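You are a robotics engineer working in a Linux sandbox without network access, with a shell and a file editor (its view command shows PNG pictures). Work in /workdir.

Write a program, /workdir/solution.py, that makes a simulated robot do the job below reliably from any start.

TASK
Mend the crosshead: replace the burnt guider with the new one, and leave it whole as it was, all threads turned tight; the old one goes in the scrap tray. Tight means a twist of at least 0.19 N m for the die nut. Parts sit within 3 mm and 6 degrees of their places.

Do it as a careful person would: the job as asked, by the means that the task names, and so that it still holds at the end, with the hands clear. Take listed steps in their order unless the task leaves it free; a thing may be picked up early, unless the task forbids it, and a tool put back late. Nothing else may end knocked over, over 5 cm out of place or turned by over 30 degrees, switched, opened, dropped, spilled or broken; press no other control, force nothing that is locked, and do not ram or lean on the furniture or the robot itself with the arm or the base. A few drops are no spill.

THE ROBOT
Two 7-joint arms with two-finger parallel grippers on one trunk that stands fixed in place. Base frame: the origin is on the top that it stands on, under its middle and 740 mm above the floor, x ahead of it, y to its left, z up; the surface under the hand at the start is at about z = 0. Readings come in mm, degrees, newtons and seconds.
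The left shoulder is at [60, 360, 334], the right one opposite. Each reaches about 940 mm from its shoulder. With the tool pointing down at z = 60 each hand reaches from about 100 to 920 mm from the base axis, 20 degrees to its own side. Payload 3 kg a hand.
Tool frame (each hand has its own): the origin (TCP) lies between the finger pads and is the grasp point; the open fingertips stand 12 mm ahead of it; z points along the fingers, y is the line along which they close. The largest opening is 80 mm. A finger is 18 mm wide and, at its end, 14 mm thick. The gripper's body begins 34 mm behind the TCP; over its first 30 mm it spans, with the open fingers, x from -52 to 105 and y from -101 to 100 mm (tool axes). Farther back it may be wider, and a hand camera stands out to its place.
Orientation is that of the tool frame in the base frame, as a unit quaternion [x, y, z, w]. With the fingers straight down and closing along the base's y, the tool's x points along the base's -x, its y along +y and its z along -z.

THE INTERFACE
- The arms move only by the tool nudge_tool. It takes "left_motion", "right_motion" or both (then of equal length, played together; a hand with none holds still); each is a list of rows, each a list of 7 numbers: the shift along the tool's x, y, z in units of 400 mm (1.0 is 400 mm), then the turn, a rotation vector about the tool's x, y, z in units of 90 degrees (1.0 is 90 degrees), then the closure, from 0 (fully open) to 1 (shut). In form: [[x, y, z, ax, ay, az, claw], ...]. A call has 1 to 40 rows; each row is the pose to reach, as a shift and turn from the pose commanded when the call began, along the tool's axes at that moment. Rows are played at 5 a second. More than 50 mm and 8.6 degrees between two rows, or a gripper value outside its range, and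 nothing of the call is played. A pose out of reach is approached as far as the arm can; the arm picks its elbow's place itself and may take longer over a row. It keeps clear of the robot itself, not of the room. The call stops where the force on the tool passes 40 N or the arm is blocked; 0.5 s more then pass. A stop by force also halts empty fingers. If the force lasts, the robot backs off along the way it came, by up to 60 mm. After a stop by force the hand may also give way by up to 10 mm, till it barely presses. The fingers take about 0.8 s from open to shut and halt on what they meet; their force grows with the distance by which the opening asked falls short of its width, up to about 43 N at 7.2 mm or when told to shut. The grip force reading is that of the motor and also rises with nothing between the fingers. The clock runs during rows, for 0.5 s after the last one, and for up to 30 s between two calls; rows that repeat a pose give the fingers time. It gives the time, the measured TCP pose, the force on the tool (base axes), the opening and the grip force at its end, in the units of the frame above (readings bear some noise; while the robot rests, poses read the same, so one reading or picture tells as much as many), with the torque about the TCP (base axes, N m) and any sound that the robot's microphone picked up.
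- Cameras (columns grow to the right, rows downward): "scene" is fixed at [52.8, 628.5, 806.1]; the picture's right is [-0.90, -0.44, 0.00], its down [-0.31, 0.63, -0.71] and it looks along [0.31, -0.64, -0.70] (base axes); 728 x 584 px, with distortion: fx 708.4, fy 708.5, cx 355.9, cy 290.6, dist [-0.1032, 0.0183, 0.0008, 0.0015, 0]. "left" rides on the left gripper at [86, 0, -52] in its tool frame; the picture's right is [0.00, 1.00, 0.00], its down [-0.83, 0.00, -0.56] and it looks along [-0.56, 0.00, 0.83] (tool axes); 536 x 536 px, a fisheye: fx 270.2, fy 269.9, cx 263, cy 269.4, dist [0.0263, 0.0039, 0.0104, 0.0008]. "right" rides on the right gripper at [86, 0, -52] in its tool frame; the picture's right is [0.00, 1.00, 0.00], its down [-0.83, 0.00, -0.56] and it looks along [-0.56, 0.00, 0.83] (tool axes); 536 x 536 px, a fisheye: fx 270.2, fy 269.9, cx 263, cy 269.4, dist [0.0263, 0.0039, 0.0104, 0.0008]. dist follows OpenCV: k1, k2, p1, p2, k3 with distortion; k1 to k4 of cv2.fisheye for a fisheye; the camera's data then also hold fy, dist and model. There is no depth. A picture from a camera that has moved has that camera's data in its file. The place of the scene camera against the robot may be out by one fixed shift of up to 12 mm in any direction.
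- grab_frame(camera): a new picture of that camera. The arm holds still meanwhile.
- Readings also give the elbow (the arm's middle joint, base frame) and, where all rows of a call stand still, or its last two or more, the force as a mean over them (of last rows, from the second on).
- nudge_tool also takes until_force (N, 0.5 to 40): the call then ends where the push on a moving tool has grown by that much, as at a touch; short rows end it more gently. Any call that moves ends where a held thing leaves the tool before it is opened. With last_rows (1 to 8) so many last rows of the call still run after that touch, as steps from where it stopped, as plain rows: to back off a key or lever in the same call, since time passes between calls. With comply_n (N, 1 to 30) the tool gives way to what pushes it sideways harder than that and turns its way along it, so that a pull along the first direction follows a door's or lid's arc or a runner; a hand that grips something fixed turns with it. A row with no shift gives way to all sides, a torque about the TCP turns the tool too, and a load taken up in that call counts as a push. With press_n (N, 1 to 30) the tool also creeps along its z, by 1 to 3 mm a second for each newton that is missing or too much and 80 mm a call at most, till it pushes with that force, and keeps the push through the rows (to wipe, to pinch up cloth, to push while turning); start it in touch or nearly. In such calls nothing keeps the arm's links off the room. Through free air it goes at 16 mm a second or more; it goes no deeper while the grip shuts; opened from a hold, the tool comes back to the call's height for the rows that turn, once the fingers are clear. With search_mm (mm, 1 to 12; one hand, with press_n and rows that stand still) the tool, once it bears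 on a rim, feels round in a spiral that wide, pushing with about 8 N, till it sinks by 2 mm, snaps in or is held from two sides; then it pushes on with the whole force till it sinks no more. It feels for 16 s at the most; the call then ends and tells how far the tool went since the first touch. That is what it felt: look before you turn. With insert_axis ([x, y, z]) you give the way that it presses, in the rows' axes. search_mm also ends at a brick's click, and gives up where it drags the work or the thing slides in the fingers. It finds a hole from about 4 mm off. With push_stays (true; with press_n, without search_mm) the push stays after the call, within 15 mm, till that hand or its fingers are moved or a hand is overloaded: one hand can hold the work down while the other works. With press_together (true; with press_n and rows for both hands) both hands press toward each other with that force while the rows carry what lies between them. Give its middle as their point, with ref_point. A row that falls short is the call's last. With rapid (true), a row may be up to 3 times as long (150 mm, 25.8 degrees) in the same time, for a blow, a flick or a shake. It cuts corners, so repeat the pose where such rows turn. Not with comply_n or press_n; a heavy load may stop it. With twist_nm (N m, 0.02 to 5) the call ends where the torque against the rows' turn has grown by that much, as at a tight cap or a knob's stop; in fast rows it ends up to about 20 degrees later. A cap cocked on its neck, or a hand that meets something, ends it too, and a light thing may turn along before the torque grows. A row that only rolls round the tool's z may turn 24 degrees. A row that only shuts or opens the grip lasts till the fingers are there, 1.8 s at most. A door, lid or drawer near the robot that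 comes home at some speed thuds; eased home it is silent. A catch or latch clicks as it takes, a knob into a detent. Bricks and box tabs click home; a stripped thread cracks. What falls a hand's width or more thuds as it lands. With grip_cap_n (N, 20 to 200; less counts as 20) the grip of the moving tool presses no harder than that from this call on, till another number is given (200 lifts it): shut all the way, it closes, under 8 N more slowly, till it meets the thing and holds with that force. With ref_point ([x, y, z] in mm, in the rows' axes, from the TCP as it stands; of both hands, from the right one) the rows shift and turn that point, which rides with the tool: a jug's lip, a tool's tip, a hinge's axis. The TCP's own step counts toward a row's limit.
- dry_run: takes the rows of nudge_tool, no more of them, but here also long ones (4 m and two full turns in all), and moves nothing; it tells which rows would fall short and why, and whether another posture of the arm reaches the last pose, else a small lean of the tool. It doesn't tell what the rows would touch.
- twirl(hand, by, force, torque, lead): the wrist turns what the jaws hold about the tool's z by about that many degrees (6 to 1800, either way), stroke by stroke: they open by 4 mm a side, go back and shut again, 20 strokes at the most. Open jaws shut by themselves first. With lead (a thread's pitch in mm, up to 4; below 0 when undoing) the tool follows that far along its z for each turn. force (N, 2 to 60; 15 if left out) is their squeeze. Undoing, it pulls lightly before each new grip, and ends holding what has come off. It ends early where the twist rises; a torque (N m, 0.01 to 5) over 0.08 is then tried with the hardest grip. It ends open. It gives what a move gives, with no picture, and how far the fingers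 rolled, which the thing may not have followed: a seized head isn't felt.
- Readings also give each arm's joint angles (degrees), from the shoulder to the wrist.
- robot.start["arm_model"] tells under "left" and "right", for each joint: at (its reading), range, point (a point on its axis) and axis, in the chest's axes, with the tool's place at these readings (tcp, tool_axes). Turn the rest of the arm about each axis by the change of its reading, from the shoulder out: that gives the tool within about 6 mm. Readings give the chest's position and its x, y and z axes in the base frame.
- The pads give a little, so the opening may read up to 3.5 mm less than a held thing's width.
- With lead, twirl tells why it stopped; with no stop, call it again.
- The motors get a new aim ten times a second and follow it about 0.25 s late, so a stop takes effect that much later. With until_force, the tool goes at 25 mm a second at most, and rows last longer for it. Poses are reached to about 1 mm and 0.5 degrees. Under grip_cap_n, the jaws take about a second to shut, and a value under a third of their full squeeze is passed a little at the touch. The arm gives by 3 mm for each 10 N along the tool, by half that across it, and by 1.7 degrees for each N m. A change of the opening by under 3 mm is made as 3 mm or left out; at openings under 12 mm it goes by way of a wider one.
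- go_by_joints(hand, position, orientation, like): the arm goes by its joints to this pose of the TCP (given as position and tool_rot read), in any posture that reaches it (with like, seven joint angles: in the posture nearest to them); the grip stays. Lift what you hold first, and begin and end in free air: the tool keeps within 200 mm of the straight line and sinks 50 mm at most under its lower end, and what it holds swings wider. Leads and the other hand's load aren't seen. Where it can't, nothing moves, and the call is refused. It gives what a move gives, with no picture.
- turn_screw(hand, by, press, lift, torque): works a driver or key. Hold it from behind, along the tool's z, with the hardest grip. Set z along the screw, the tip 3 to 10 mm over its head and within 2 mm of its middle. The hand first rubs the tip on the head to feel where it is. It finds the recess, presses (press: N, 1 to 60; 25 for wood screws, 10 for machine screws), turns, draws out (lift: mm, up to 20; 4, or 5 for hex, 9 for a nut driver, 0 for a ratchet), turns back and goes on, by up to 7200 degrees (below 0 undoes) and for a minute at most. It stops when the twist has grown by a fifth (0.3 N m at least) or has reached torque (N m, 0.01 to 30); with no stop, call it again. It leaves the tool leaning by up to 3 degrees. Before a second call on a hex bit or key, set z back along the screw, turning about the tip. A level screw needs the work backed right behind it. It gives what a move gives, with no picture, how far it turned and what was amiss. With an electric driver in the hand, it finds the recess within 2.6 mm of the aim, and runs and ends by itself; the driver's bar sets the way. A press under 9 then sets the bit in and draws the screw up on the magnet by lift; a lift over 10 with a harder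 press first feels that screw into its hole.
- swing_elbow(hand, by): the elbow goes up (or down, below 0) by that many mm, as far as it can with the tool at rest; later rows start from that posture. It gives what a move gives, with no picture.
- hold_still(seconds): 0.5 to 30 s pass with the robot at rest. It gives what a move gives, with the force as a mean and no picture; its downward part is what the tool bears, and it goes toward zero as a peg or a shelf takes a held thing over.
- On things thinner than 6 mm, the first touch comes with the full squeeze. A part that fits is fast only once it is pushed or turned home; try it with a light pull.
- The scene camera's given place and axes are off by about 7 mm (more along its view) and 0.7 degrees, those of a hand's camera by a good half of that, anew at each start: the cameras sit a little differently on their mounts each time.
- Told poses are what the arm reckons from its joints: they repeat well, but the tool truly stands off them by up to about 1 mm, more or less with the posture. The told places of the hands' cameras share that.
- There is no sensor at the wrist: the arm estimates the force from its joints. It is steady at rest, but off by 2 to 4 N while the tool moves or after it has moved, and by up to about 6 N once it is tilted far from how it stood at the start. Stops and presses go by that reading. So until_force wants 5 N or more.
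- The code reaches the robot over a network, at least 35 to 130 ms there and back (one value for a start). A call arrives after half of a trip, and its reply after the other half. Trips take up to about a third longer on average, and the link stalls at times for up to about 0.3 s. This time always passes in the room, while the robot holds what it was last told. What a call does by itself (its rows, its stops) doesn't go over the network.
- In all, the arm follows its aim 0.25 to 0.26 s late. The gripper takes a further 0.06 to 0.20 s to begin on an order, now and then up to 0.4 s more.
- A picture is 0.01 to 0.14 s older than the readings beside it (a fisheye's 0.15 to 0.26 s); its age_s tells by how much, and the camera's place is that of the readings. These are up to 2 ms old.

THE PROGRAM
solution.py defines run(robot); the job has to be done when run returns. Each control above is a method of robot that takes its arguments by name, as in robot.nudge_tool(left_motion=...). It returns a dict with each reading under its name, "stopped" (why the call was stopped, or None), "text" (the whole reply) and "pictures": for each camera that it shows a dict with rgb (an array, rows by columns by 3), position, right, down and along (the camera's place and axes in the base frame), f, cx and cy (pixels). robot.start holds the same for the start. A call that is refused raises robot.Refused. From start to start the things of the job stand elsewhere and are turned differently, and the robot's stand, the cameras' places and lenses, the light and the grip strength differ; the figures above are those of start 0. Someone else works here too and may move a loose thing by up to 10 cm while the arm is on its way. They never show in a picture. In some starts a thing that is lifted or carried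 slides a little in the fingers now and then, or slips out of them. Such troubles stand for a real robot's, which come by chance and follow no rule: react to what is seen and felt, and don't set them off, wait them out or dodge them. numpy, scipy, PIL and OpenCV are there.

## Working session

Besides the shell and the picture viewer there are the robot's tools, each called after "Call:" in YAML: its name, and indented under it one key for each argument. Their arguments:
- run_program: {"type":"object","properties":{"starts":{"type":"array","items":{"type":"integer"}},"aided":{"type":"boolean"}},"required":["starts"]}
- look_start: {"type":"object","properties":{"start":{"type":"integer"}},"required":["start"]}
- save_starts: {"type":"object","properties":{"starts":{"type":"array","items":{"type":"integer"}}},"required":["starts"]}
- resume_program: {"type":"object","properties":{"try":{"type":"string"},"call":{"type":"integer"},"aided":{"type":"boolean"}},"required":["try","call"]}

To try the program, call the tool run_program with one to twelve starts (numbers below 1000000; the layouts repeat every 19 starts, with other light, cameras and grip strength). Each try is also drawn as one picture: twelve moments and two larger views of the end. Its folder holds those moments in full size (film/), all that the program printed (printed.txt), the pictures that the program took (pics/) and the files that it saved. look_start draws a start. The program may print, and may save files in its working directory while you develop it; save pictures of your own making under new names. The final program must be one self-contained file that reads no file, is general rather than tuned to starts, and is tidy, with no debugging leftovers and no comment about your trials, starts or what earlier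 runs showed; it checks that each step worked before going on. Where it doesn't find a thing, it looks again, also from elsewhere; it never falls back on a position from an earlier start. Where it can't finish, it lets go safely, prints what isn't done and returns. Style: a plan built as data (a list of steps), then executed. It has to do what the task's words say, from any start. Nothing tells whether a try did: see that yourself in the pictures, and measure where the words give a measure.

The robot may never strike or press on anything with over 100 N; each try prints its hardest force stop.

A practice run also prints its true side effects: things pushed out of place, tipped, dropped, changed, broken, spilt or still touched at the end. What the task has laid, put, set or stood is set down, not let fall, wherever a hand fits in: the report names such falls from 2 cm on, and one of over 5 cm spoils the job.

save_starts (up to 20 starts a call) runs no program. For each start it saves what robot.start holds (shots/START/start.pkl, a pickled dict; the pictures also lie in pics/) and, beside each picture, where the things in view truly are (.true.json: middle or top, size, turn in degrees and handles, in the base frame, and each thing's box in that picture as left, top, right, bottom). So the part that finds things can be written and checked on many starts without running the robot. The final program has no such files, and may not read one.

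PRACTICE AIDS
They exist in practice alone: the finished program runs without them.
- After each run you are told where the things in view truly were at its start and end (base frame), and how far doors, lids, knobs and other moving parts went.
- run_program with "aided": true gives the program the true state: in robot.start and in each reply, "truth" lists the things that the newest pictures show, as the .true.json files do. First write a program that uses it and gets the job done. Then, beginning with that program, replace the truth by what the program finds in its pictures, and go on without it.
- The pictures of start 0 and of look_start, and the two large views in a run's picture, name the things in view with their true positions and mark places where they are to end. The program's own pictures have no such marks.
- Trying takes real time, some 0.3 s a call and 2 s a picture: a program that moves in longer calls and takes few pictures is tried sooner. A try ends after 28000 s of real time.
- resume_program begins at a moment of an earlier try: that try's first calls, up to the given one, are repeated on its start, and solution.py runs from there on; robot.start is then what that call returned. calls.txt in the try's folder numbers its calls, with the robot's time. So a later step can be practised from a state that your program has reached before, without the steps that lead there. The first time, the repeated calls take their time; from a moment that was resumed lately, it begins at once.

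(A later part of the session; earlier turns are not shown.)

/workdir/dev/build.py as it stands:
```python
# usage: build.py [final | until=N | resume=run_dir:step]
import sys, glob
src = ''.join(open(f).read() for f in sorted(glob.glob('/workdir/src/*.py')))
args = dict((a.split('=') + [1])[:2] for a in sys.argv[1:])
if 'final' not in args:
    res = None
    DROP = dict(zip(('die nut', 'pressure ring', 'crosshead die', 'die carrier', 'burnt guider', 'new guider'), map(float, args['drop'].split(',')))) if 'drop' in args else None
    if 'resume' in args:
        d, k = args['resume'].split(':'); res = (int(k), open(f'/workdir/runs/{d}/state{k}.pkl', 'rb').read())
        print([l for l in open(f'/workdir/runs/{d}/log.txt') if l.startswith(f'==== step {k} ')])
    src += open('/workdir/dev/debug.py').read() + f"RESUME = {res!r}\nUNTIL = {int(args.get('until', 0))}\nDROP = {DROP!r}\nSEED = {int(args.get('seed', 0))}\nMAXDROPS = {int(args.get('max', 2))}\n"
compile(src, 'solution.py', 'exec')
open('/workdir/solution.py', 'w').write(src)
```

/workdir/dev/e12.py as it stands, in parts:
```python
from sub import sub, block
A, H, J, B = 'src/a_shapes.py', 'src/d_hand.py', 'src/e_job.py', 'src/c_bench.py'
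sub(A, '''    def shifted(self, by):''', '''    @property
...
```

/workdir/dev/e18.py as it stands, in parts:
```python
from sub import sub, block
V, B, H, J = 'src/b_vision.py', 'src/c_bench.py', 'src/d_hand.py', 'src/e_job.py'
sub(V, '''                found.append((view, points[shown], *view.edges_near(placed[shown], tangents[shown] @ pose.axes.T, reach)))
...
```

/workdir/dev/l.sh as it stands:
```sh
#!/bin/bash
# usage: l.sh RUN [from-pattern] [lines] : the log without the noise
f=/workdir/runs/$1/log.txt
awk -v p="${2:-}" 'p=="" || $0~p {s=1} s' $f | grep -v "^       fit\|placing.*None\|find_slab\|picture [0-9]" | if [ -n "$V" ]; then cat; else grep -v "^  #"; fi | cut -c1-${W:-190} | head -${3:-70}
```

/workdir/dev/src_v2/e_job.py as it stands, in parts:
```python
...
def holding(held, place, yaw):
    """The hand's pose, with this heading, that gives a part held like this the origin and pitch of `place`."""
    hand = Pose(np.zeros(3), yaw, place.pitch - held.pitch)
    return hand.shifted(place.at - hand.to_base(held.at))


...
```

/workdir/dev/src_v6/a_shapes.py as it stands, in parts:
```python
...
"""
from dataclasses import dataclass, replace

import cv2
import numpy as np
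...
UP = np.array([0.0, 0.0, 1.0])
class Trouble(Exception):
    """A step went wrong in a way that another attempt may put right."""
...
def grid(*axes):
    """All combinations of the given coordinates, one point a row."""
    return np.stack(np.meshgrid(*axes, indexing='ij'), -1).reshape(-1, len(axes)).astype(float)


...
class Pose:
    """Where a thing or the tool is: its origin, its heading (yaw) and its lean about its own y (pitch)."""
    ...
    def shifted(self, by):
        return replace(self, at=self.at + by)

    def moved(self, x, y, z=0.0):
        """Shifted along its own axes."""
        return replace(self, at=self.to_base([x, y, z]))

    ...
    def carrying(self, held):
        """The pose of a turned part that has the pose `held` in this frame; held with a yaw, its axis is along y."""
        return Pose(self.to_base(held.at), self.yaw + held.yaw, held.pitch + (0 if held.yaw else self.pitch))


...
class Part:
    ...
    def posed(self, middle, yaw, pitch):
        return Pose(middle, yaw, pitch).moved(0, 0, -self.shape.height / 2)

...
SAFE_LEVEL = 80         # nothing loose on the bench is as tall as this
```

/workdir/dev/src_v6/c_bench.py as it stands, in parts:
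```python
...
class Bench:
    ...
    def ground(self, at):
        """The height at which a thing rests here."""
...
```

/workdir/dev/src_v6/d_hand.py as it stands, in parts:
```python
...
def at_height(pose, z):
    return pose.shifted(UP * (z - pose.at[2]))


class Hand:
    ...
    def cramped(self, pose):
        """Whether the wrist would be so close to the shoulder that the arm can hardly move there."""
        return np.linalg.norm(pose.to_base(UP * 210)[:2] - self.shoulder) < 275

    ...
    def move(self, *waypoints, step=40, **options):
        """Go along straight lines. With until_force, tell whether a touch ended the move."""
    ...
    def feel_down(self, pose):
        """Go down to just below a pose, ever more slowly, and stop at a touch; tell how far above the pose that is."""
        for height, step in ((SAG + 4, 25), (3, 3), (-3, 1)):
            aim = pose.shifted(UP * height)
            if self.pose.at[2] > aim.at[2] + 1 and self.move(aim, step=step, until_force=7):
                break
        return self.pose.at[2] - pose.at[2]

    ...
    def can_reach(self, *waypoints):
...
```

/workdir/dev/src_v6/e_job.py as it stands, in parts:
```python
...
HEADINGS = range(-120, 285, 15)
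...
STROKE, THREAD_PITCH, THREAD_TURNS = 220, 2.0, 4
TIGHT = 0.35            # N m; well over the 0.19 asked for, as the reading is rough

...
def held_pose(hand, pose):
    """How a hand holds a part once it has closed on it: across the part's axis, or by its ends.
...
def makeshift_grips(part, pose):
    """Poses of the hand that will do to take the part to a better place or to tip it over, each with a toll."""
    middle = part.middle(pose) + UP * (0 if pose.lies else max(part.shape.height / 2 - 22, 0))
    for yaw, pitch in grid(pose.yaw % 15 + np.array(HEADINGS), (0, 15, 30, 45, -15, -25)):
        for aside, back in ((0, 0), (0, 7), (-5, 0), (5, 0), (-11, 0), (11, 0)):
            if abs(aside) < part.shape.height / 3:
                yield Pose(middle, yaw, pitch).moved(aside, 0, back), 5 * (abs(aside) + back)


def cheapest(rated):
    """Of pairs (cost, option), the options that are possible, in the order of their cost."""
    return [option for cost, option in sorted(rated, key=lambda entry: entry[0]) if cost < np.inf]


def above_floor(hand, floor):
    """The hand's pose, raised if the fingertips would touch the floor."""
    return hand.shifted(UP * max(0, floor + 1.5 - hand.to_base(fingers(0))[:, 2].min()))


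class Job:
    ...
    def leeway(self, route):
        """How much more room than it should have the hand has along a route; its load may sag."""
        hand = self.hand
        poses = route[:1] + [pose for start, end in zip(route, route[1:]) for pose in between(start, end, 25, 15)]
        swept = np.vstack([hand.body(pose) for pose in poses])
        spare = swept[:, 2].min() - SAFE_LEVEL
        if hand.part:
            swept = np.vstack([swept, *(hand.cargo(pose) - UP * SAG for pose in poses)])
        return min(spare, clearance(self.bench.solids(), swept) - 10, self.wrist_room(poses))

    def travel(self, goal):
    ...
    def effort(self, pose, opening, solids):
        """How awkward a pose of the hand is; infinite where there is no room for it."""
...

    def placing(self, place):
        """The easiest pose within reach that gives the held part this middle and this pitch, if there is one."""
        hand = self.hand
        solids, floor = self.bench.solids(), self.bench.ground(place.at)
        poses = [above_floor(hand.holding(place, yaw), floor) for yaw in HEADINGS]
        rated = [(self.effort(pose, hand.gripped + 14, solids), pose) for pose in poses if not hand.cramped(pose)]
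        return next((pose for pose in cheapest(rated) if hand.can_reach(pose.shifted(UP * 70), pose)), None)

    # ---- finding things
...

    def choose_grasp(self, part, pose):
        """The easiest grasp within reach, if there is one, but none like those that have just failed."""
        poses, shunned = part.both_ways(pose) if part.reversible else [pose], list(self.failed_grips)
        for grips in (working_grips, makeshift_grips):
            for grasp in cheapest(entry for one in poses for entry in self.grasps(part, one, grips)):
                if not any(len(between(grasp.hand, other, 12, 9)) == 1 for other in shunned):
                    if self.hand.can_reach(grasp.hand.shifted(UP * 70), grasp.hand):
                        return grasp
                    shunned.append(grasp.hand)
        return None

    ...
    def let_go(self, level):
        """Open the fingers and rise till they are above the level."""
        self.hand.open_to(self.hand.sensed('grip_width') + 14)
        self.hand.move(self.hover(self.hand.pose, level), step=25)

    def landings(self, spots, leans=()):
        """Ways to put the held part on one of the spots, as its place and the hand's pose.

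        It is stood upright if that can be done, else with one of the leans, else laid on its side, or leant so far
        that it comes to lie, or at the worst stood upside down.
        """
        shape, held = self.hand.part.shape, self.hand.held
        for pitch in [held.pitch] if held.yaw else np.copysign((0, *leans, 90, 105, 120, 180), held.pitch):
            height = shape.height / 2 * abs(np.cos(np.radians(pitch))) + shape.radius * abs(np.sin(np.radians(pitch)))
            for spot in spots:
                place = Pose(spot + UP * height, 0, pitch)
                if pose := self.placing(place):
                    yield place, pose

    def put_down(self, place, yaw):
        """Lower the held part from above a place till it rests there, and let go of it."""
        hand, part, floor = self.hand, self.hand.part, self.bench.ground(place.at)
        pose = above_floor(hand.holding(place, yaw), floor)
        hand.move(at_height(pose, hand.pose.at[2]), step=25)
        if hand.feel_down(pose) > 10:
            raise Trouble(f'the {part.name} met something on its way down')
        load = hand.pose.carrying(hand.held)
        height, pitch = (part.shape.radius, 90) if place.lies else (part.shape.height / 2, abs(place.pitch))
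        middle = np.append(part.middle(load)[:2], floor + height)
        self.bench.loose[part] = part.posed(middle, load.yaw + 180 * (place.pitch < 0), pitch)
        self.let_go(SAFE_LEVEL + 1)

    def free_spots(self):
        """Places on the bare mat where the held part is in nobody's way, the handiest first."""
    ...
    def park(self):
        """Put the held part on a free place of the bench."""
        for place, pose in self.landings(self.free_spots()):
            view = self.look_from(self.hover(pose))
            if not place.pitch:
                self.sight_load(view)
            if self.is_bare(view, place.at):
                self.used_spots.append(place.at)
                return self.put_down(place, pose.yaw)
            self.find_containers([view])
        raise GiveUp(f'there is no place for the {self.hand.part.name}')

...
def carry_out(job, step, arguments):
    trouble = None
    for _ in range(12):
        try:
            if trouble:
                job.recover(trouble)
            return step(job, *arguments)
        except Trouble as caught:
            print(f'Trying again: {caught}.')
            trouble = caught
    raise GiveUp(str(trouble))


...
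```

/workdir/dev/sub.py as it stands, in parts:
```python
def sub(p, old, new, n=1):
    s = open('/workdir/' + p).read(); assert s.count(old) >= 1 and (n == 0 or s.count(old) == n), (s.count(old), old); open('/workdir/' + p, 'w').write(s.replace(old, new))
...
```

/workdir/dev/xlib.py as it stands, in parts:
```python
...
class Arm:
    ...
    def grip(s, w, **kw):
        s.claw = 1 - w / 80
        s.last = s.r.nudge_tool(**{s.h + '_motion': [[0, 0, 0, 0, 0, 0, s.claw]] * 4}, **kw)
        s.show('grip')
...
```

```bash
cd /workdir; python dev/build.py final; sed -n '587,592p;633,639p;680,686p' runs/048_start601/log.txt | cut -c1-250; cat dev/t19.py; sed -n '745,830p' runs/048_start601/log.txt | grep -v "placing.*None" | grep -v '^  #' | cut -c1-200
```

```text
>> take  die nut
    choose_grasp  die nut P([ 465.8 -194.6   26. ] y75 p90.0) -> G(P([ 474.9 -159.8   26. ] y75 p0.0) o80 held P([-36.   0.  -0.] y0 p90.0))
  #351 r t700.4 n4  p[475.0, -159.8, 93.0] y75 p-0.1 F[-0.5, -1.0, -0.7] Mz0.05 w79.4 f0.1 q[40, 13, -13, 144, 8, 22, -55]  
  #352 picture 58
    near die nut P([ 465.8 -194.6   26. ] y75 p90.0) -> P([ 466.3 -196.1   26. ] y76 p90.0) 0.62
  #353 r t701.7 n2  p[475.9, -161.2, 93.1] y76 p-0.1 F[-1.2, 0.0, -0.1] Mz-0.03 w79.4 f0.0 q[39, 13, -12, 144, 8, 23, -56]  
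>> take  die nut
    choose_grasp  die nut P([400.2 253.5  26. ] y90 p90.0) -> G(P([400.2 289.5  26. ] y90 p0.0) o80 held P([-36.   0.  -0.] y0 p90.0))
   dry runs short: 4
  #375 r t730.6 n4  p[400.3, 289.6, 93.1] y90 p0.1 F[0.4, -0.9, 2.0] Mz0.09 w79.5 f0.1 q[62, 49, 0, 79, 0, 51, -27]  
  #376 picture 60
    near die nut P([400.2 253.5  26. ] y90 p90.0) -> P([401.1 253.2  26. ] y90 p90.0) 0.59
  #377 r t731.9 n2  p[400.3, 289.6, 93.2] y90 p0.1 F[0.4, -0.8, 2.0] Mz0.08 w79.5 f0.0 q[62, 49, 0, 79, 0, 51, -27]  
>> take  die nut
    choose_grasp  die nut P([ 375.4 -269.6   26. ] y75 p90.0) -> G(P([ 389.  -218.5   26. ] y75 p45.0) o80 held P([-37.4  -0.  -37.4] y0 p45.0))
  #395 r t760.0 n11  p[388.9, -218.1, 96.5] y75 p45.0 F[-0.6, -2.1, 1.8] Mz0.04 w79.7 f0.0 q[51, 16, -15, 140, -25, 63, -20]  
  #396 picture 62
    near die nut P([ 375.4 -269.6   26. ] y75 p90.0) -> P([ 375.2 -268.7   26. ] y75 p90.0) 0.62
  #397 r t761.4 n2  p[389.2, -218.0, 96.3] y75 p45.4 F[-1.4, -1.9, 1.3] Mz0.13 w79.7 f0.1 q[51, 16, -15, 139, -25, 64, -20]  
  #398 r t765.0 n3 {'until_force': 8} p[389.6, -217.6, 25.8] y74 p45.0 F[-1.6, 0.1, 3.4] Mz0.28 w79.7 f0.0 q[49, 27, -14, 137, -24, 55, -18]  
from off import *
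class FakeRobot:
    start = {'right_position': [300, 0, 200], 'right_tool_rot': [0, 1, 0, 0], 'right_joint angles': [0] * 7, 'right_grip_width': 40}
def job_at(run, n):
    v, b, T = load_view(run, n); j = Job(FakeRobot()); j.bench = b; return j, b, T
if __name__ == '__main__':
    j, b, T = job_at('021_start106', 12)
    print({p.name: q.at for p, q in b.loose.items()}, b.leaflet)
    pose = b.loose[NEW]; solids = b.solids(without=[NEW])
    for g in j.grasps(NEW, pose)[:8]: print(g)
    for yaw in (90, 270, -90):
      for pitch in (0, 25, -25, 35, -35):
        hand = above_floor(Pose(pose.moved(0, 0, 30).at, yaw, pitch), 0)
        print(yaw, pitch, round(j.hand.easy_yaw(hand.at)), [(i, round(s.distance(hand.to_base(fingers(32))).min()), round(s.distance(j.hand.housing(hand)).min())) for i, s in enumerate(solids) if min(s.distance(hand.to_base(fingers(32))).min(), s.distance(j.hand.housing(hand)).min()) < 5], round(j.hand.housing(hand)[:, 2].min()))
    placing  P([130.  -10.   34.4] y0 p-105.0) -> P([133.5   3.1  38.1] y75 p50.0)
      T die nut [130, -10, 115] y-7 t105
    is_bare   [130.  -10.   34.4] -> True
      T die nut [130, -11, 58] y-7 t105
      T die nut [130, -11, 37] y-7 t105
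      T die nut [130, -10, 34] y-7 t105
      T die nut [132, -2, 26] y-15 t90
!! Trying again: the die nut cannot be brought to its seat as it is held.
>> recover  the die nut cannot be brought to its seat as it is held
>> take  die nut
    choose_grasp  die nut P([139.7  25.8  26. ] y255 p90.0) -> G(P([130.5  -9.   26. ] y165 p0.0) o80 held P([  0. -36.  -0.] y90 p90.0))
    near die nut P([139.7  25.8  26. ] y255 p90.0) -> P([140.3  27.6  26. ] y254 p90.0) 0.42
      T die nut [130, -2, 26] y-16 t90
!! Trying again: the hand met something on its way down to the die nut.
>> recover  the hand met something on its way down to the die nut
>> take  die nut
    choose_grasp  die nut P([140.3  27.6  26. ] y254 p90.0) -> G(P([130.5  -7.   26. ] y164 p-15.0) o80 held P([ -0. -36.  -0.] y90 p90.0))
    near die nut P([140.3  27.6  26. ] y254 p90.0) -> P([139.   33.1  26. ] y254 p90.0) 0.70
      T die nut [131, 3, 26] y-17 t91
!! Trying again: the fingers have not closed on the part.
>> recover  the fingers have not closed on the part
      T die nut [135, 14, 26] y-15 t90
>> take  die nut
    choose_grasp  die nut P([139.   33.1  26. ] y254 p90.0) -> G(P([118.4   1.6  26. ] y164 p0.0) o80 held P([-11. -36.  -0.] y90 p90.0))
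    near die nut P([139.   33.1  26. ] y254 p90.0) -> P([140.9  34.2  26. ] y254 p90.0) 0.40
!! Trying again: the die nut is not where it was.
>> recover  the die nut is not where it was
>> retrieve  die nut
>> search  die nut [139.   33.1  26. ]
    find_slab   red  P([331.5  -7.    0. ] y-67 p0.0) -> P([331.1  -9.7   0. ] y-66 p0.0) 0.70
    find_slab   white  P([206.9  -3.7   0. ] y-90 p0.0) -> P([204.9  -2.9   0. ] y-90 p0.0) 0.78
    find_slab   red  P([331.1  -9.7   0. ] y-66 p0.0) -> P([330.8  -9.9   0. ] y-66 p0.0) 0.65
    find_slab   white  P([204.9  -2.9   0. ] y-90 p0.0) -> P([205.   -2.9   0. ] y-90 p0.0) 0.72
    anywhere die nut -> P([144.8  48.9  26. ] y255 p90.0) 0.77
>> take  die nut
    choose_grasp  die nut P([144.8  48.9  26. ] y255 p90.0) -> G(P([135.5  14.1  26. ] y165 p0.0) o80 held P([  0. -36.  -0.] y90 p90.0))
```

```bash
cd /workdir/dev; cat > e19.py <<'EOF'
from sub import sub
E = 'src/e_job.py'
sub(E, '''    def placing(self, place):
        """The easiest pose within reach that gives the held part this middle and this pitch, if there is one."""
        hand = self.hand
        solids, floor = self.bench.solids(), self.bench.ground(place.at)
        poses = [above_floor(hand.holding(place, yaw), floor) for yaw in HEADINGS]
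        rated = [(self.effort(pose, hand.gripped + 14, solids), pose) for pose in poses if not hand.cramped(pose)]
        return next((pose for pose in cheapest(rated) if hand.can_reach(pose.shifted(UP * 70), pose)), None)
''', '''    def resting(self, place, pose):
        """How the held part comes to rest when the hand lets go of it at this place, in this pose."""
        part, load = self.hand.part, pose.carrying(self.hand.held)
        height, pitch = (part.shape.radius, 90) if place.lies else (part.shape.height / 2, abs(place.pitch))
        middle = np.append(part.middle(load)[:2], self.bench.ground(place.at) + height)
        return part.posed(middle, load.yaw + 180 * (place.pitch < 0), pitch)

    def placing(self, place, handy=False):
        """The easiest pose within reach that gives the held part this middle and this pitch, if there is one.

        If handy, the part has to come to rest so that it can be taken up again with a working grip.
        """
        hand = self.hand
        solids, floor = self.bench.solids(), self.bench.ground(place.at)
        poses = [above_floor(hand.holding(place, yaw), floor) for yaw in HEADINGS]
        rated = [(self.effort(pose, hand.gripped + 14, solids), pose) for pose in poses if not hand.cramped(pose)]
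        for pose in cheapest(rated):
            if not handy or self.choose_grasp(hand.part, self.resting(place, pose), [working_grips]):
                if hand.can_reach(pose.shifted(UP * 70), pose):
                    return pose
        return None
''')
sub(E, '''    def choose_grasp(self, part, pose):
''', '''    def choose_grasp(self, part, pose, kinds=(working_grips, makeshift_grips)):
''')
sub(E, '''        for grips in (working_grips, makeshift_grips):
''', '''        for grips in kinds:
''')
sub(E, '''    def landings(self, spots, leans=()):
''', '''    def landings(self, spots, leans=(), handy=False):
''')
sub(E, '''                if pose := self.placing(place):
''', '''                if pose := self.placing(place, handy and pitch):
''')
sub(E, '''        hand, part, floor = self.hand, self.hand.part, self.bench.ground(place.at)
        pose = above_floor(hand.holding(place, yaw), floor)
        hand.move(at_height(pose, hand.pose.at[2]), step=25)
        if hand.feel_down(pose) > 10:
            raise Trouble(f'the {part.name} met something on its way down')
        load = hand.pose.carrying(hand.held)
        height, pitch = (part.shape.radius, 90) if place.lies else (part.shape.height / 2, abs(place.pitch))
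        middle = np.append(part.middle(load)[:2], floor + height)
        self.bench.loose[part] = part.posed(middle, load.yaw + 180 * (place.pitch < 0), pitch)
        self.let_go(SAFE_LEVEL + 1)
''', '''        hand = self.hand
        pose = above_floor(hand.holding(place, yaw), self.bench.ground(place.at))
        hand.move(at_height(pose, hand.pose.at[2]), step=25)
        if hand.feel_down(pose) > 10:
            raise Trouble(f'the {hand.part.name} met something on its way down')
        self.bench.loose[hand.part] = self.resting(place, hand.pose)
        self.let_go(SAFE_LEVEL + 1)
''')
sub(E, '''        for place, pose in self.landings(self.free_spots()):
''', '''        spots = self.free_spots()
        for place, pose in chain(self.landings(spots, handy=True), self.landings(spots)):
''')
sub('src/a_shapes.py', '''from dataclasses import dataclass, replace
''', '''from dataclasses import dataclass, replace
from itertools import chain
''')
sub(E, '''    """Poses of the hand that will do to take the part to a better place or to tip it over, each with a toll."""
    middle = part.middle(pose) + UP * (0 if pose.lies else max(part.shape.height / 2 - 22, 0))
    for yaw, pitch in grid(pose.yaw % 15 + np.array(HEADINGS), (0, 15, 30, 45, -15, -25)):
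        for aside, back in ((0, 0), (0, 7), (-5, 0), (5, 0), (-11, 0), (11, 0)):
            if abs(aside) < part.shape.height / 3:
                yield Pose(middle, yaw, pitch).moved(aside, 0, back), 5 * (abs(aside) + back)
''', '''    """Poses of the hand that will do to take the part to a better place or to tip it over, each with a toll.

    A wide part that is taken by its ends is pinched above its bore.
    """
    middle = part.middle(pose) + UP * (0 if pose.lies else max(part.shape.height / 2 - 22, 0))
    for yaw, pitch in grid(pose.yaw % 15 + np.array(HEADINGS), (0, 15, 30, 45, -15, -25)):
        hand = Pose(middle, yaw, pitch)
        if held_pose(hand, pose).yaw:
            hand = hand.moved(0, 0, max(part.shape.radius - 14, 0))
        for aside, back in ((0, 0), (0, 7), (-5, 0), (5, 0), (-11, 0), (11, 0)):
            if abs(aside) < part.shape.height / 3:
                yield hand.moved(aside, 0, back), 5 * (abs(aside) + back)
''')
sub(E, "    for _ in range(12):\n        try:\n            if trouble:", "    for _ in range(ATTEMPTS):\n        try:\n            if trouble:")
sub(E, "TIGHT = 0.35 ", "ATTEMPTS = 24           # at one step of the plan\nTIGHT = 0.35 ")
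EOF
python e19.py; cd ..; python dev/build.py; grep -n "self.placing\|landings" src/e_job.py; cat runs/048_start601/calls.txt | sed -n '345,352p'; grep -n "#3[34][0-9] " runs/048_start601/log.txt | cut -c1-170 | head -24
```

```text
448:    def landings(self, spots, leans=(), handy=False):
459:                if pose := self.placing(place, handy and pitch):
503:        for place, pose in chain(self.landings(spots, handy=True), self.landings(spots)):
546:        place, pose = next(self.landings(spots, leans=(20, 35)), (None, None))
565:        pose = None if hand.held.yaw else self.placing(place)
345 694.8 s nudge_tool
346 696.2 s nudge_tool
347 697.4 s nudge_tool
348 698.3 s nudge_tool
349 699.0 s dry_run
350 699.1 s dry_run
351 700.4 s nudge_tool
352 700.5 s grab_frame
545:  #332 r t673.6 n25  p[439.5, 257.4, 92.4] y60 p-0.2 F[-0.7, -0.8, 2.4] Mz0.03 w79.9 f0.1 q[62, 48, -4, 82, 4, 49, -4]  
546:  #333 picture 56
548:  #334 r t675.0 n2  p[439.8, 258.5, 93.6] y61 p0.3 F[-0.5, -1.3, 0.9] Mz0.06 w79.9 f0.1 q[62, 48, -4, 81, 4, 50, -4]  
549:  #335 r t678.1 n3 {'until_force': 8} p[440.2, 258.5, 32.6] y60 p0.1 F[-0.4, -1.5, 1.5] Mz0.04 w79.9 f0.1 q[61, 54, -4, 79, 4, 45, -4]  
550:  #336 r t679.8 n1 {'grip_cap_n': 200} p[439.9, 258.7, 32.7] y60 p-0.1 F[1.0, -1.6, 0.6] Mz-0.02 w51.7 f34.2 q[61, 54, -4, 79, 4, 45, -4]  
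551:  #337 r t681.4 n5  p[439.0, 258.1, 114.6] y60 p-0.2 F[0.0, -0.7, -5.3] Mz-0.07 w51.7 f34.2 q[61, 45, -4, 82, 3, 51, -3]  
572:  #340 r t687.6 n26  p[474.9, -160.2, 113.3] y75 p-0.1 F[-0.2, -1.4, -2.2] Mz0.07 w51.4 f33.4 q[38, 9, -11, 145, 4, 25, -52]  
574:  #341 picture 57
576:  #342 r t688.7 n2  p[474.8, -160.2, 113.4] y75 p-0.1 F[-0.3, -1.4, -2.2] Mz0.06 w51.4 f33.1 q[38, 9, -11, 145, 4, 25, -52]  
577:  #343 r t691.8 n4 {'until_force': 7} p[474.5, -159.8, 56.6] y75 p-0.1 F[0.3, -1.1, -3.1] Mz0.05 w51.4 f33.4 q[39, 19, -11, 143, 12, 17, -58]  
579:  #344 r t693.9 n8 {'until_force': 7} p[474.9, -159.8, 39.9] y75 p-0.1 F[-1.1, -1.6, -1.5] Mz0.02 w51.4 f33.0 q[37, 22, -9, 142, 13, 15, -59] stopped in row 8 (right 
581:  #345 r t694.8 n1  p[475.1, -159.7, 40.0] y75 p-0.1 F[-0.4, -1.5, 1.6] Mz0.04 w65.4 f0.0 q[37, 22, -9, 142, 13, 15, -59]  
582:  #346 r t696.2 n4  p[475.0, -159.9, 92.4] y75 p-0.1 F[-0.4, -1.3, -0.4] Mz-0.02 w65.4 f0.1 q[40, 13, -13, 144, 8, 22, -55]  
585:  #347 r t697.4 n1  p[475.0, -159.9, 92.3] y75 p-0.1 F[-0.5, -1.4, -0.4] Mz-0.02 w79.4 f0.1 q[40, 13, -13, 144, 8, 22, -55]  
586:  #348 r t698.3 n2  p[475.0, -159.8, 93.1] y75 p-0.1 F[-0.1, -1.5, -0.6] Mz-0.03 w79.4 f0.1 q[40, 13, -13, 144, 8, 22, -55]  
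```

```bash
cd /workdir; sed -n '474,496p' runs/048_start601/log.txt | cut -c1-150; sed -n '693,703p' runs/048_start601/log.txt | cut -c1-150; python dev/build.py resume=048_start601:11
```

```text
>> take  die nut
    choose_grasp  die nut P([414.8 215.2   0. ] y150 p0.0) -> G(P([414.8 215.2  50. ] y150 p0.0) o80 held P([  0.   0. -50.] y0 p0.0))
  #282 r t568.8 n13  p[414.8, 215.3, 93.6] y150 p0.2 F[-2.1, -0.5, 2.6] Mz0.07 w79.9 f0.1 q[40, 41, 20, 96, -19, 44, -79]  
  #283 picture 45
    near die nut P([414.8 215.2   0. ] y150 p0.0) -> P([414.6 215.9   0. ] y150 p0.0) 0.53
  #284 r t570.1 n2  p[414.1, 216.7, 93.8] y150 p-0.2 F[-0.9, -1.0, 0.6] Mz0.04 w79.9 f0.0 q[40, 42, 20, 96, -19, 44, -80]  
  #285 r t572.6 n3 {'until_force': 8} p[415.0, 214.8, 49.7] y150 p-0.1 F[-1.8, -1.1, 0.6] Mz0.25 w79.9 f0.0 q[41, 46, 19, 95, -20, 42, -79]  
  #286 r t574.3 n1 {'grip_cap_n': 200} p[414.5, 214.9, 49.7] y150 p0.2 F[0.8, -0.8, 1.6] Mz0.12 w51.7 f34.1 q[41, 46, 18, 95, -21, 41, -79]  
  #287 r t575.8 n5  p[414.9, 215.1, 131.2] y150 p0.2 F[-0.4, -2.4, 0.0] Mz0.04 w21.6 f0.0 q[40, 37, 20, 97, -17, 47, -81] stopped in row 5 (right hand
      T die nut [447, 268, 26] y-31 t90
!! Trying again: the die nut has slipped from the fingers.
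>> recover  the die nut has slipped from the fingers
>> unload 
  #288 r t577.2 n4  p[414.9, 215.1, 131.2] y150 p0.2 F[-0.7, -2.3, 0.0] Mz0.03 w0.0 f26.3 q[40, 37, 20, 97, -17, 47, -81]  
  #289 r t578.4 n1  p[414.9, 215.1, 131.1] y150 p0.2 F[-0.7, -2.3, 0.0] Mz0.03 w14.0 f0.1 q[40, 37, 20, 97, -17, 47, -81]  
  #290 r t579.3 n2  p[414.9, 215.0, 131.2] y150 p0.2 F[-0.7, -2.3, 0.0] Mz0.03 w14.0 f0.1 q[40, 37, 20, 97, -17, 47, -81]  
>> retrieve  die nut
>> search  die nut [414.9 215.1 131.2]
  #292 r t585.3 n26  p[414.9, 215.2, 220.0] y-27 p0.1 F[0.6, -0.8, -1.2] Mz-0.05 w79.9 f0.1 q[66, 28, -9, 95, 5, 56, 81]  
  #293 picture 46
  #295 r t588.8 n14  p[415.1, 215.5, 220.2] y58 p0.1 F[0.4, -1.0, 0.6] Mz-0.08 w79.9 f0.1 q[53, 28, 5, 95, -3, 56, 2]  
  #296 picture 47
    find_slab   red  P([331.8 -10.8   0. ] y-66 p0.0) -> P([331.2 -13.    0. ] y-66 p0.0) 0.73
      T die nut [401, -185, 36] y13 t180
!! Trying again: the die nut has slipped from the fingers.
>> recover  the die nut has slipped from the fingers
>> unload 
  #404 r t772.3 n4  p[389.0, -217.3, 235.4] y75 p45.0 F[-1.3, 0.0, 1.3] Mz0.1 w0.0 f26.3 q[50, -2, -13, 138, -26, 83, -24]  
  #405 r t773.3 n1  p[388.8, -217.1, 235.3] y75 p44.8 F[-0.4, -0.6, 1.6] Mz0.12 w14.0 f0.0 q[50, -2, -13, 138, -26, 83, -24]  
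  #406 r t774.2 n2  p[388.9, -217.2, 235.2] y75 p44.8 F[-0.9, -0.8, 1.4] Mz0.23 w14.0 f0.1 q[50, -2, -13, 138, -26, 83, -25]  
>> retrieve  die nut
>> search  die nut [ 389.1 -217.   235. ]
  #408 r t779.1 n21  p[389.2, -216.5, 219.9] y-61 p0.1 F[0.5, -2.0, 2.0] Mz0.09 w79.9 f0.0 q[26, -23, -3, 161, -1, 41, 86]  
  #409 picture 63
['==== step 11 put on the die nut (after call 279, t 564.6)\n']
```

Call:
resume_program:
  try: "048_start601"
  call: 290
  aided: true

```text
start 601: the program ran to its end; ended at 830 s after 143 calls; force stops 0; side effects: none; picture: runs/049_start601/film.png
truly, at the start (base frame, mm): new guider middle [186.0, 153.0, 25.0], turned 48.0 degrees; crosshead die middle [255.0, 200.0, 130.0], turned -90.0 degrees; pressure ring middle [255.0, 200.0, 139.0], turned -90.0 degrees; die nut middle [255.0, 200.0, 115.0], turned -90.0 degrees; scrap top [330.0, -11.0, 4.0], turned -66.0 degrees; leaflet middle [579.0, 154.0, 133.0], turned -100.0 degrees; scrap tray middle [330.0, -11.0, 18.0], turned -66.0 degrees
truly, at the end (base frame, mm): new guider middle [255.0, 200.0, 99.0], turned 165.0 degrees; crosshead die middle [255.0, 199.0, 130.0], turned -90.0 degrees; pressure ring middle [256.0, 199.0, 139.0], turned -89.0 degrees; die nut middle [255.0, 200.0, 115.0], turned -4.0 degrees; burnt guider middle [329.0, -12.0, 29.0], turned -150.0 degrees; scrap top [330.0, -11.0, 4.0], turned -66.0 degrees; scrap tray middle [330.0, -11.0, 18.0], turned -66.0 degrees; leaflet middle [579.0, 154.0, 133.0], turned -100.0 degrees
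The crosshead is mended.
cpu 43 calls 143 pics 18
```

```bash
cd /workdir; W=200 dev/l.sh 049_start601 "" 70
```

```text
      T new guider [255, 200, 99] y165 t0; crosshead die [255, 199, 130] y-90 t0; pressure ring [256, 199, 139] y-89 t0; die nut [447, 268, 26] y-31 t90; leaflet [579, 154, 133] y-100 t0; scrap tray [
==== step 11 put on the die nut (after call 0, t 579.3)
>> take  die nut
    choose_grasp  die nut P([414.8 215.2   0. ] y150 p0.0) -> G(P([414.8 215.2  50. ] y150 p0.0) o80 held P([  0.   0. -50.] y0 p0.0))
      T die carrier [255, 200, 103] y-90 t0; burnt guider [329, -12, 29] y-150 t0
    near die nut P([414.8 215.2   0. ] y150 p0.0) -> P([415.  214.9   0. ] y150 p0.0) 0.02
!! Trying again: the die nut is not where it was.
>> recover  the die nut is not where it was
>> retrieve  die nut
>> search  die nut [414.8 215.2   0. ]
    anywhere die nut -> P([430.6 237.4  26. ] y59 p90.0) 0.78
>> take  die nut
    choose_grasp  die nut P([430.6 237.4  26. ] y59 p90.0) -> G(P([449.1 268.3  38. ] y-31 p0.0) o80 held P([  0. -36. -12.] y90 p90.0))
    near die nut P([430.6 237.4  26. ] y59 p90.0) -> P([430.5 237.5  26. ] y60 p90.0) 0.72
      T die nut [445, 263, 27] y-29 t92
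!! Trying again: the fingers have not closed on the part.
>> recover  the fingers have not closed on the part
      T die nut [445, 262, 26] y-30 t90
      T die nut [437, 252, 26] y-28 t90
>> take  die nut
    choose_grasp  die nut P([430.5 237.5  26. ] y60 p90.0) -> G(P([451.4 266.9  37.6] y-30 p15.0) o80 held P([ -0. -36. -12.] y90 p90.0))
    near die nut P([430.5 237.5  26. ] y60 p90.0) -> P([464.2 299.7  26. ] y242 p90.0) 0.47
!! Trying again: the die nut is not where it was.
>> recover  the die nut is not where it was
>> retrieve  die nut
>> search  die nut [430.5 237.5  26. ]
    anywhere die nut -> P([421.7 221.7  26. ] y421 p90.0) 0.79
>> take  die nut
    choose_grasp  die nut P([421.7 221.7  26. ] y421 p90.0) -> G(P([438.9 253.3  33. ] y61 p0.0) o80 held P([-36.  -0.  -7.] y0 p90.0))
    near die nut P([421.7 221.7  26. ] y421 p90.0) -> P([421.9 222.5  26. ] y421 p90.0) 0.65
      T die nut [438, 251, 107] y-29 t90
>> insert  die nut
>> park 
    choose_grasp  die nut P([446.2 197.   26. ] y150 p90.0)  -> None
    choose_grasp  die nut P([446.2 233.   26. ] y210 p90.0)  -> None
    choose_grasp  die nut P([440.5 240.5  26. ] y225 p90.0)  -> None
    choose_grasp  die nut P([449.8 224.3  26. ] y195 p90.0)  -> None
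    choose_grasp  die nut P([449.8 205.7  26. ] y165 p90.0)  -> None
    choose_grasp  die nut P([451. 215.  26.] y180 p90.0)  -> None
    choose_grasp  die nut P([397.  183.8  26. ] y60 p90.0)  -> None
    choose_grasp  die nut P([440.5 189.5  26. ] y135 p90.0)  -> None
    choose_grasp  die nut P([383.8 233.   26. ] y-30 p90.0)  -> G(P([428.2 207.4  26. ] y-30 p25.0) o80 held P([-46.4   0.  -21.6] y0 p65.0))
    placing  P([415. 215.  26.] y0 p90.0) 90.00 -> P([415. 215.  33.] y-30 p0.0)
      T die nut [412, 217, 102] y-120 t90
    is_bare   [415. 215.  26.] -> True
      T die nut [412, 217, 46] y-120 t90
      T die nut [411, 217, 26] y-120 t90
!! Trying again: the die nut cannot be brought to its seat as it is held.
>> recover  the die nut cannot be brought to its seat as it is held
>> take  die nut
    choose_grasp  die nut P([383.1 233.1  26. ] y-30 p90.0) -> G(P([427.5 207.5  26. ] y-30 p25.0) o80 held P([-46.4  -0.  -21.6] y0 p65.0))
    near die nut P([383.1 233.1  26. ] y-30 p90.0) -> P([381.4 236.5  26. ] y-30 p90.0) 0.78
      T die nut [412, 219, 26] y-120 t90
      T die nut [412, 218, 108] y-120 t90
>> insert  die nut
    placing  P([255.6 200.5 123. ] y0 p0.0) -> P([255.6 200.5 138.2] y120 p-65.0)
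      T die nut [257, 201, 203] y-4 t0
    fit_load  die nut P([-46.4  -0.  -21.6] y0 p65.0) True -> Fit([-0.9 -0.3  0.1 -1.9] m0.72)
    fit_load  die nut P([-46.4  -0.  -21.6] y0 p65.0) False -> Fit([-1.2 -0.3  0.8 -2. ] m0.75)
    sight_head   -> P([255.2 199.6   0. ] y-0 p0.0)
      T die nut [255, 199, 192] y-3 t2
      T die nut [255, 200, 146] y-3 t2
      T die nut [254, 199, 127] y-3 t2
      T die nut [255, 200, 123] y-3 t0
    sight_head   -> P([255.6 200.5   0. ] y-0 p0.0)
    height_on_head  die nut  -> -0.57
==== step 12 tighten the die nut (after call 89, t 740.2)
    sight_head   -> P([255.1 200.8   0. ] y-0 p0.0)
      T die nut [255, 200, 120] y-83 t0
      T die nut [255, 200, 115] y117 t0
```

```bash
cd /workdir; V=1 W=200 dev/l.sh 049_start601 "anywhere" 22; ls runs/049_start601/ runs/049_start601/pics | head -80
```

```text
    anywhere die nut -> P([430.6 237.4  26. ] y59 p90.0) 0.78
>> take  die nut
    choose_grasp  die nut P([430.6 237.4  26. ] y59 p90.0) -> G(P([449.1 268.3  38. ] y-31 p0.0) o80 held P([  0. -36. -12.] y90 p90.0))
  #21 r t627.5 n37  p[448.8, 268.5, 92.5] y-31 p0.3 F[-0.1, 0.0, 2.1] Mz0.11 w79.9 f0.0 q[69, 52, -15, 76, 15, 53, 81]  
    near die nut P([430.6 237.4  26. ] y59 p90.0) -> P([430.5 237.5  26. ] y60 p90.0) 0.72
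  #23 r t628.8 n2  p[448.3, 268.5, 93.6] y-30 p-0.2 F[-0.1, -0.7, 1.6] Mz-0.01 w79.9 f0.0 q[70, 52, -16, 76, 15, 53, 80]  
  #24 r t631.8 n3 {'until_force': 8} p[448.7, 267.8, 37.7] y-31 p0.1 F[1.2, -0.1, 2.5] Mz0.12 w79.9 f0.1 q[68, 57, -14, 74, 16, 49, 80]  
  #25 r t633.5 n1 {'grip_cap_n': 200} p[449.3, 268.4, 37.8] y-30 p0.1 F[1.8, 1.7, 1.0] Mz0.12 w60.1 f32.6 q[68, 57, -14, 75, 16, 48, 80]  
      T die nut [445, 263, 27] y-29 t92
!! Trying again: the fingers have not closed on the part.
>> recover  the fingers have not closed on the part
  #26 r t634.5 n1  p[449.2, 267.9, 37.6] y-30 p-0.1 F[-0.5, -0.4, 1.3] Mz0.06 w74.1 f0.1 q[68, 57, -14, 74, 16, 49, 80]  
      T die nut [445, 262, 26] y-30 t90
  #27 r t635.8 n4  p[449.5, 267.7, 93.5] y-30 p-0.1 F[-0.3, -1.0, -0.4] Mz-0.02 w74.1 f0.3 q[69, 51, -15, 76, 15, 53, 81]  
      T die nut [437, 252, 26] y-28 t90
>> take  die nut
    choose_grasp  die nut P([430.5 237.5  26. ] y60 p90.0) -> G(P([451.4 266.9  37.6] y-30 p15.0) o80 held P([ -0. -36. -12.] y90 p90.0))
  #30 r t638.7 n7  p[451.2, 267.5, 95.0] y-31 p14.9 F[-1.0, -2.1, 1.3] Mz-0.05 w79.9 f0.1 q[60, 52, -7, 74, 24, 57, 72]  
    near die nut P([430.5 237.5  26. ] y60 p90.0) -> P([464.2 299.7  26. ] y242 p90.0) 0.47
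!! Trying again: the die nut is not where it was.
>> recover  the die nut is not where it was
  #32 r t639.8 n1  p[451.2, 267.5, 95.0] y-31 p14.9 F[-1.0, -2.1, 1.3] Mz-0.05 w79.9 f0.2 q[60, 52, -7, 74, 24, 57, 72]  
runs/049_start601/:
calls.txt
film
film.png
fit15.jpg
fit16.jpg
fit17.jpg
fit18.jpg
log.txt
pics
printed.txt
solution.py
state11.pkl
state12.pkl
state13.pkl
view01.pkl
view02.pkl
view03.pkl
view04.pkl
view05.pkl
view06.pkl
view07.pkl
view08.pkl
view09.pkl
view10.pkl
view11.pkl
view12.pkl
view13.pkl
view14.pkl
view15.pkl
view16.pkl
view17.pkl
view18.pkl

runs/049_start601/pics:
337_right.json
337_right.png
342_right.json
342_right.png
345_right.json
345_right.png
348_right.json
348_right.png
351_right.json
351_right.png
356_right.json
356_right.png
365_right.json
365_right.png
370_right.json
370_right.png
373_right.json
373_right.png
376_right.json
376_right.png
380_right.json
380_right.png
384_right.json
384_right.png
394_right.json
394_right.png
406_right.json
406_right.png
414_right.json
414_right.png
426_right.json
426_right.png
429_right.json
429_right.png
479_right.json
479_right.png
```

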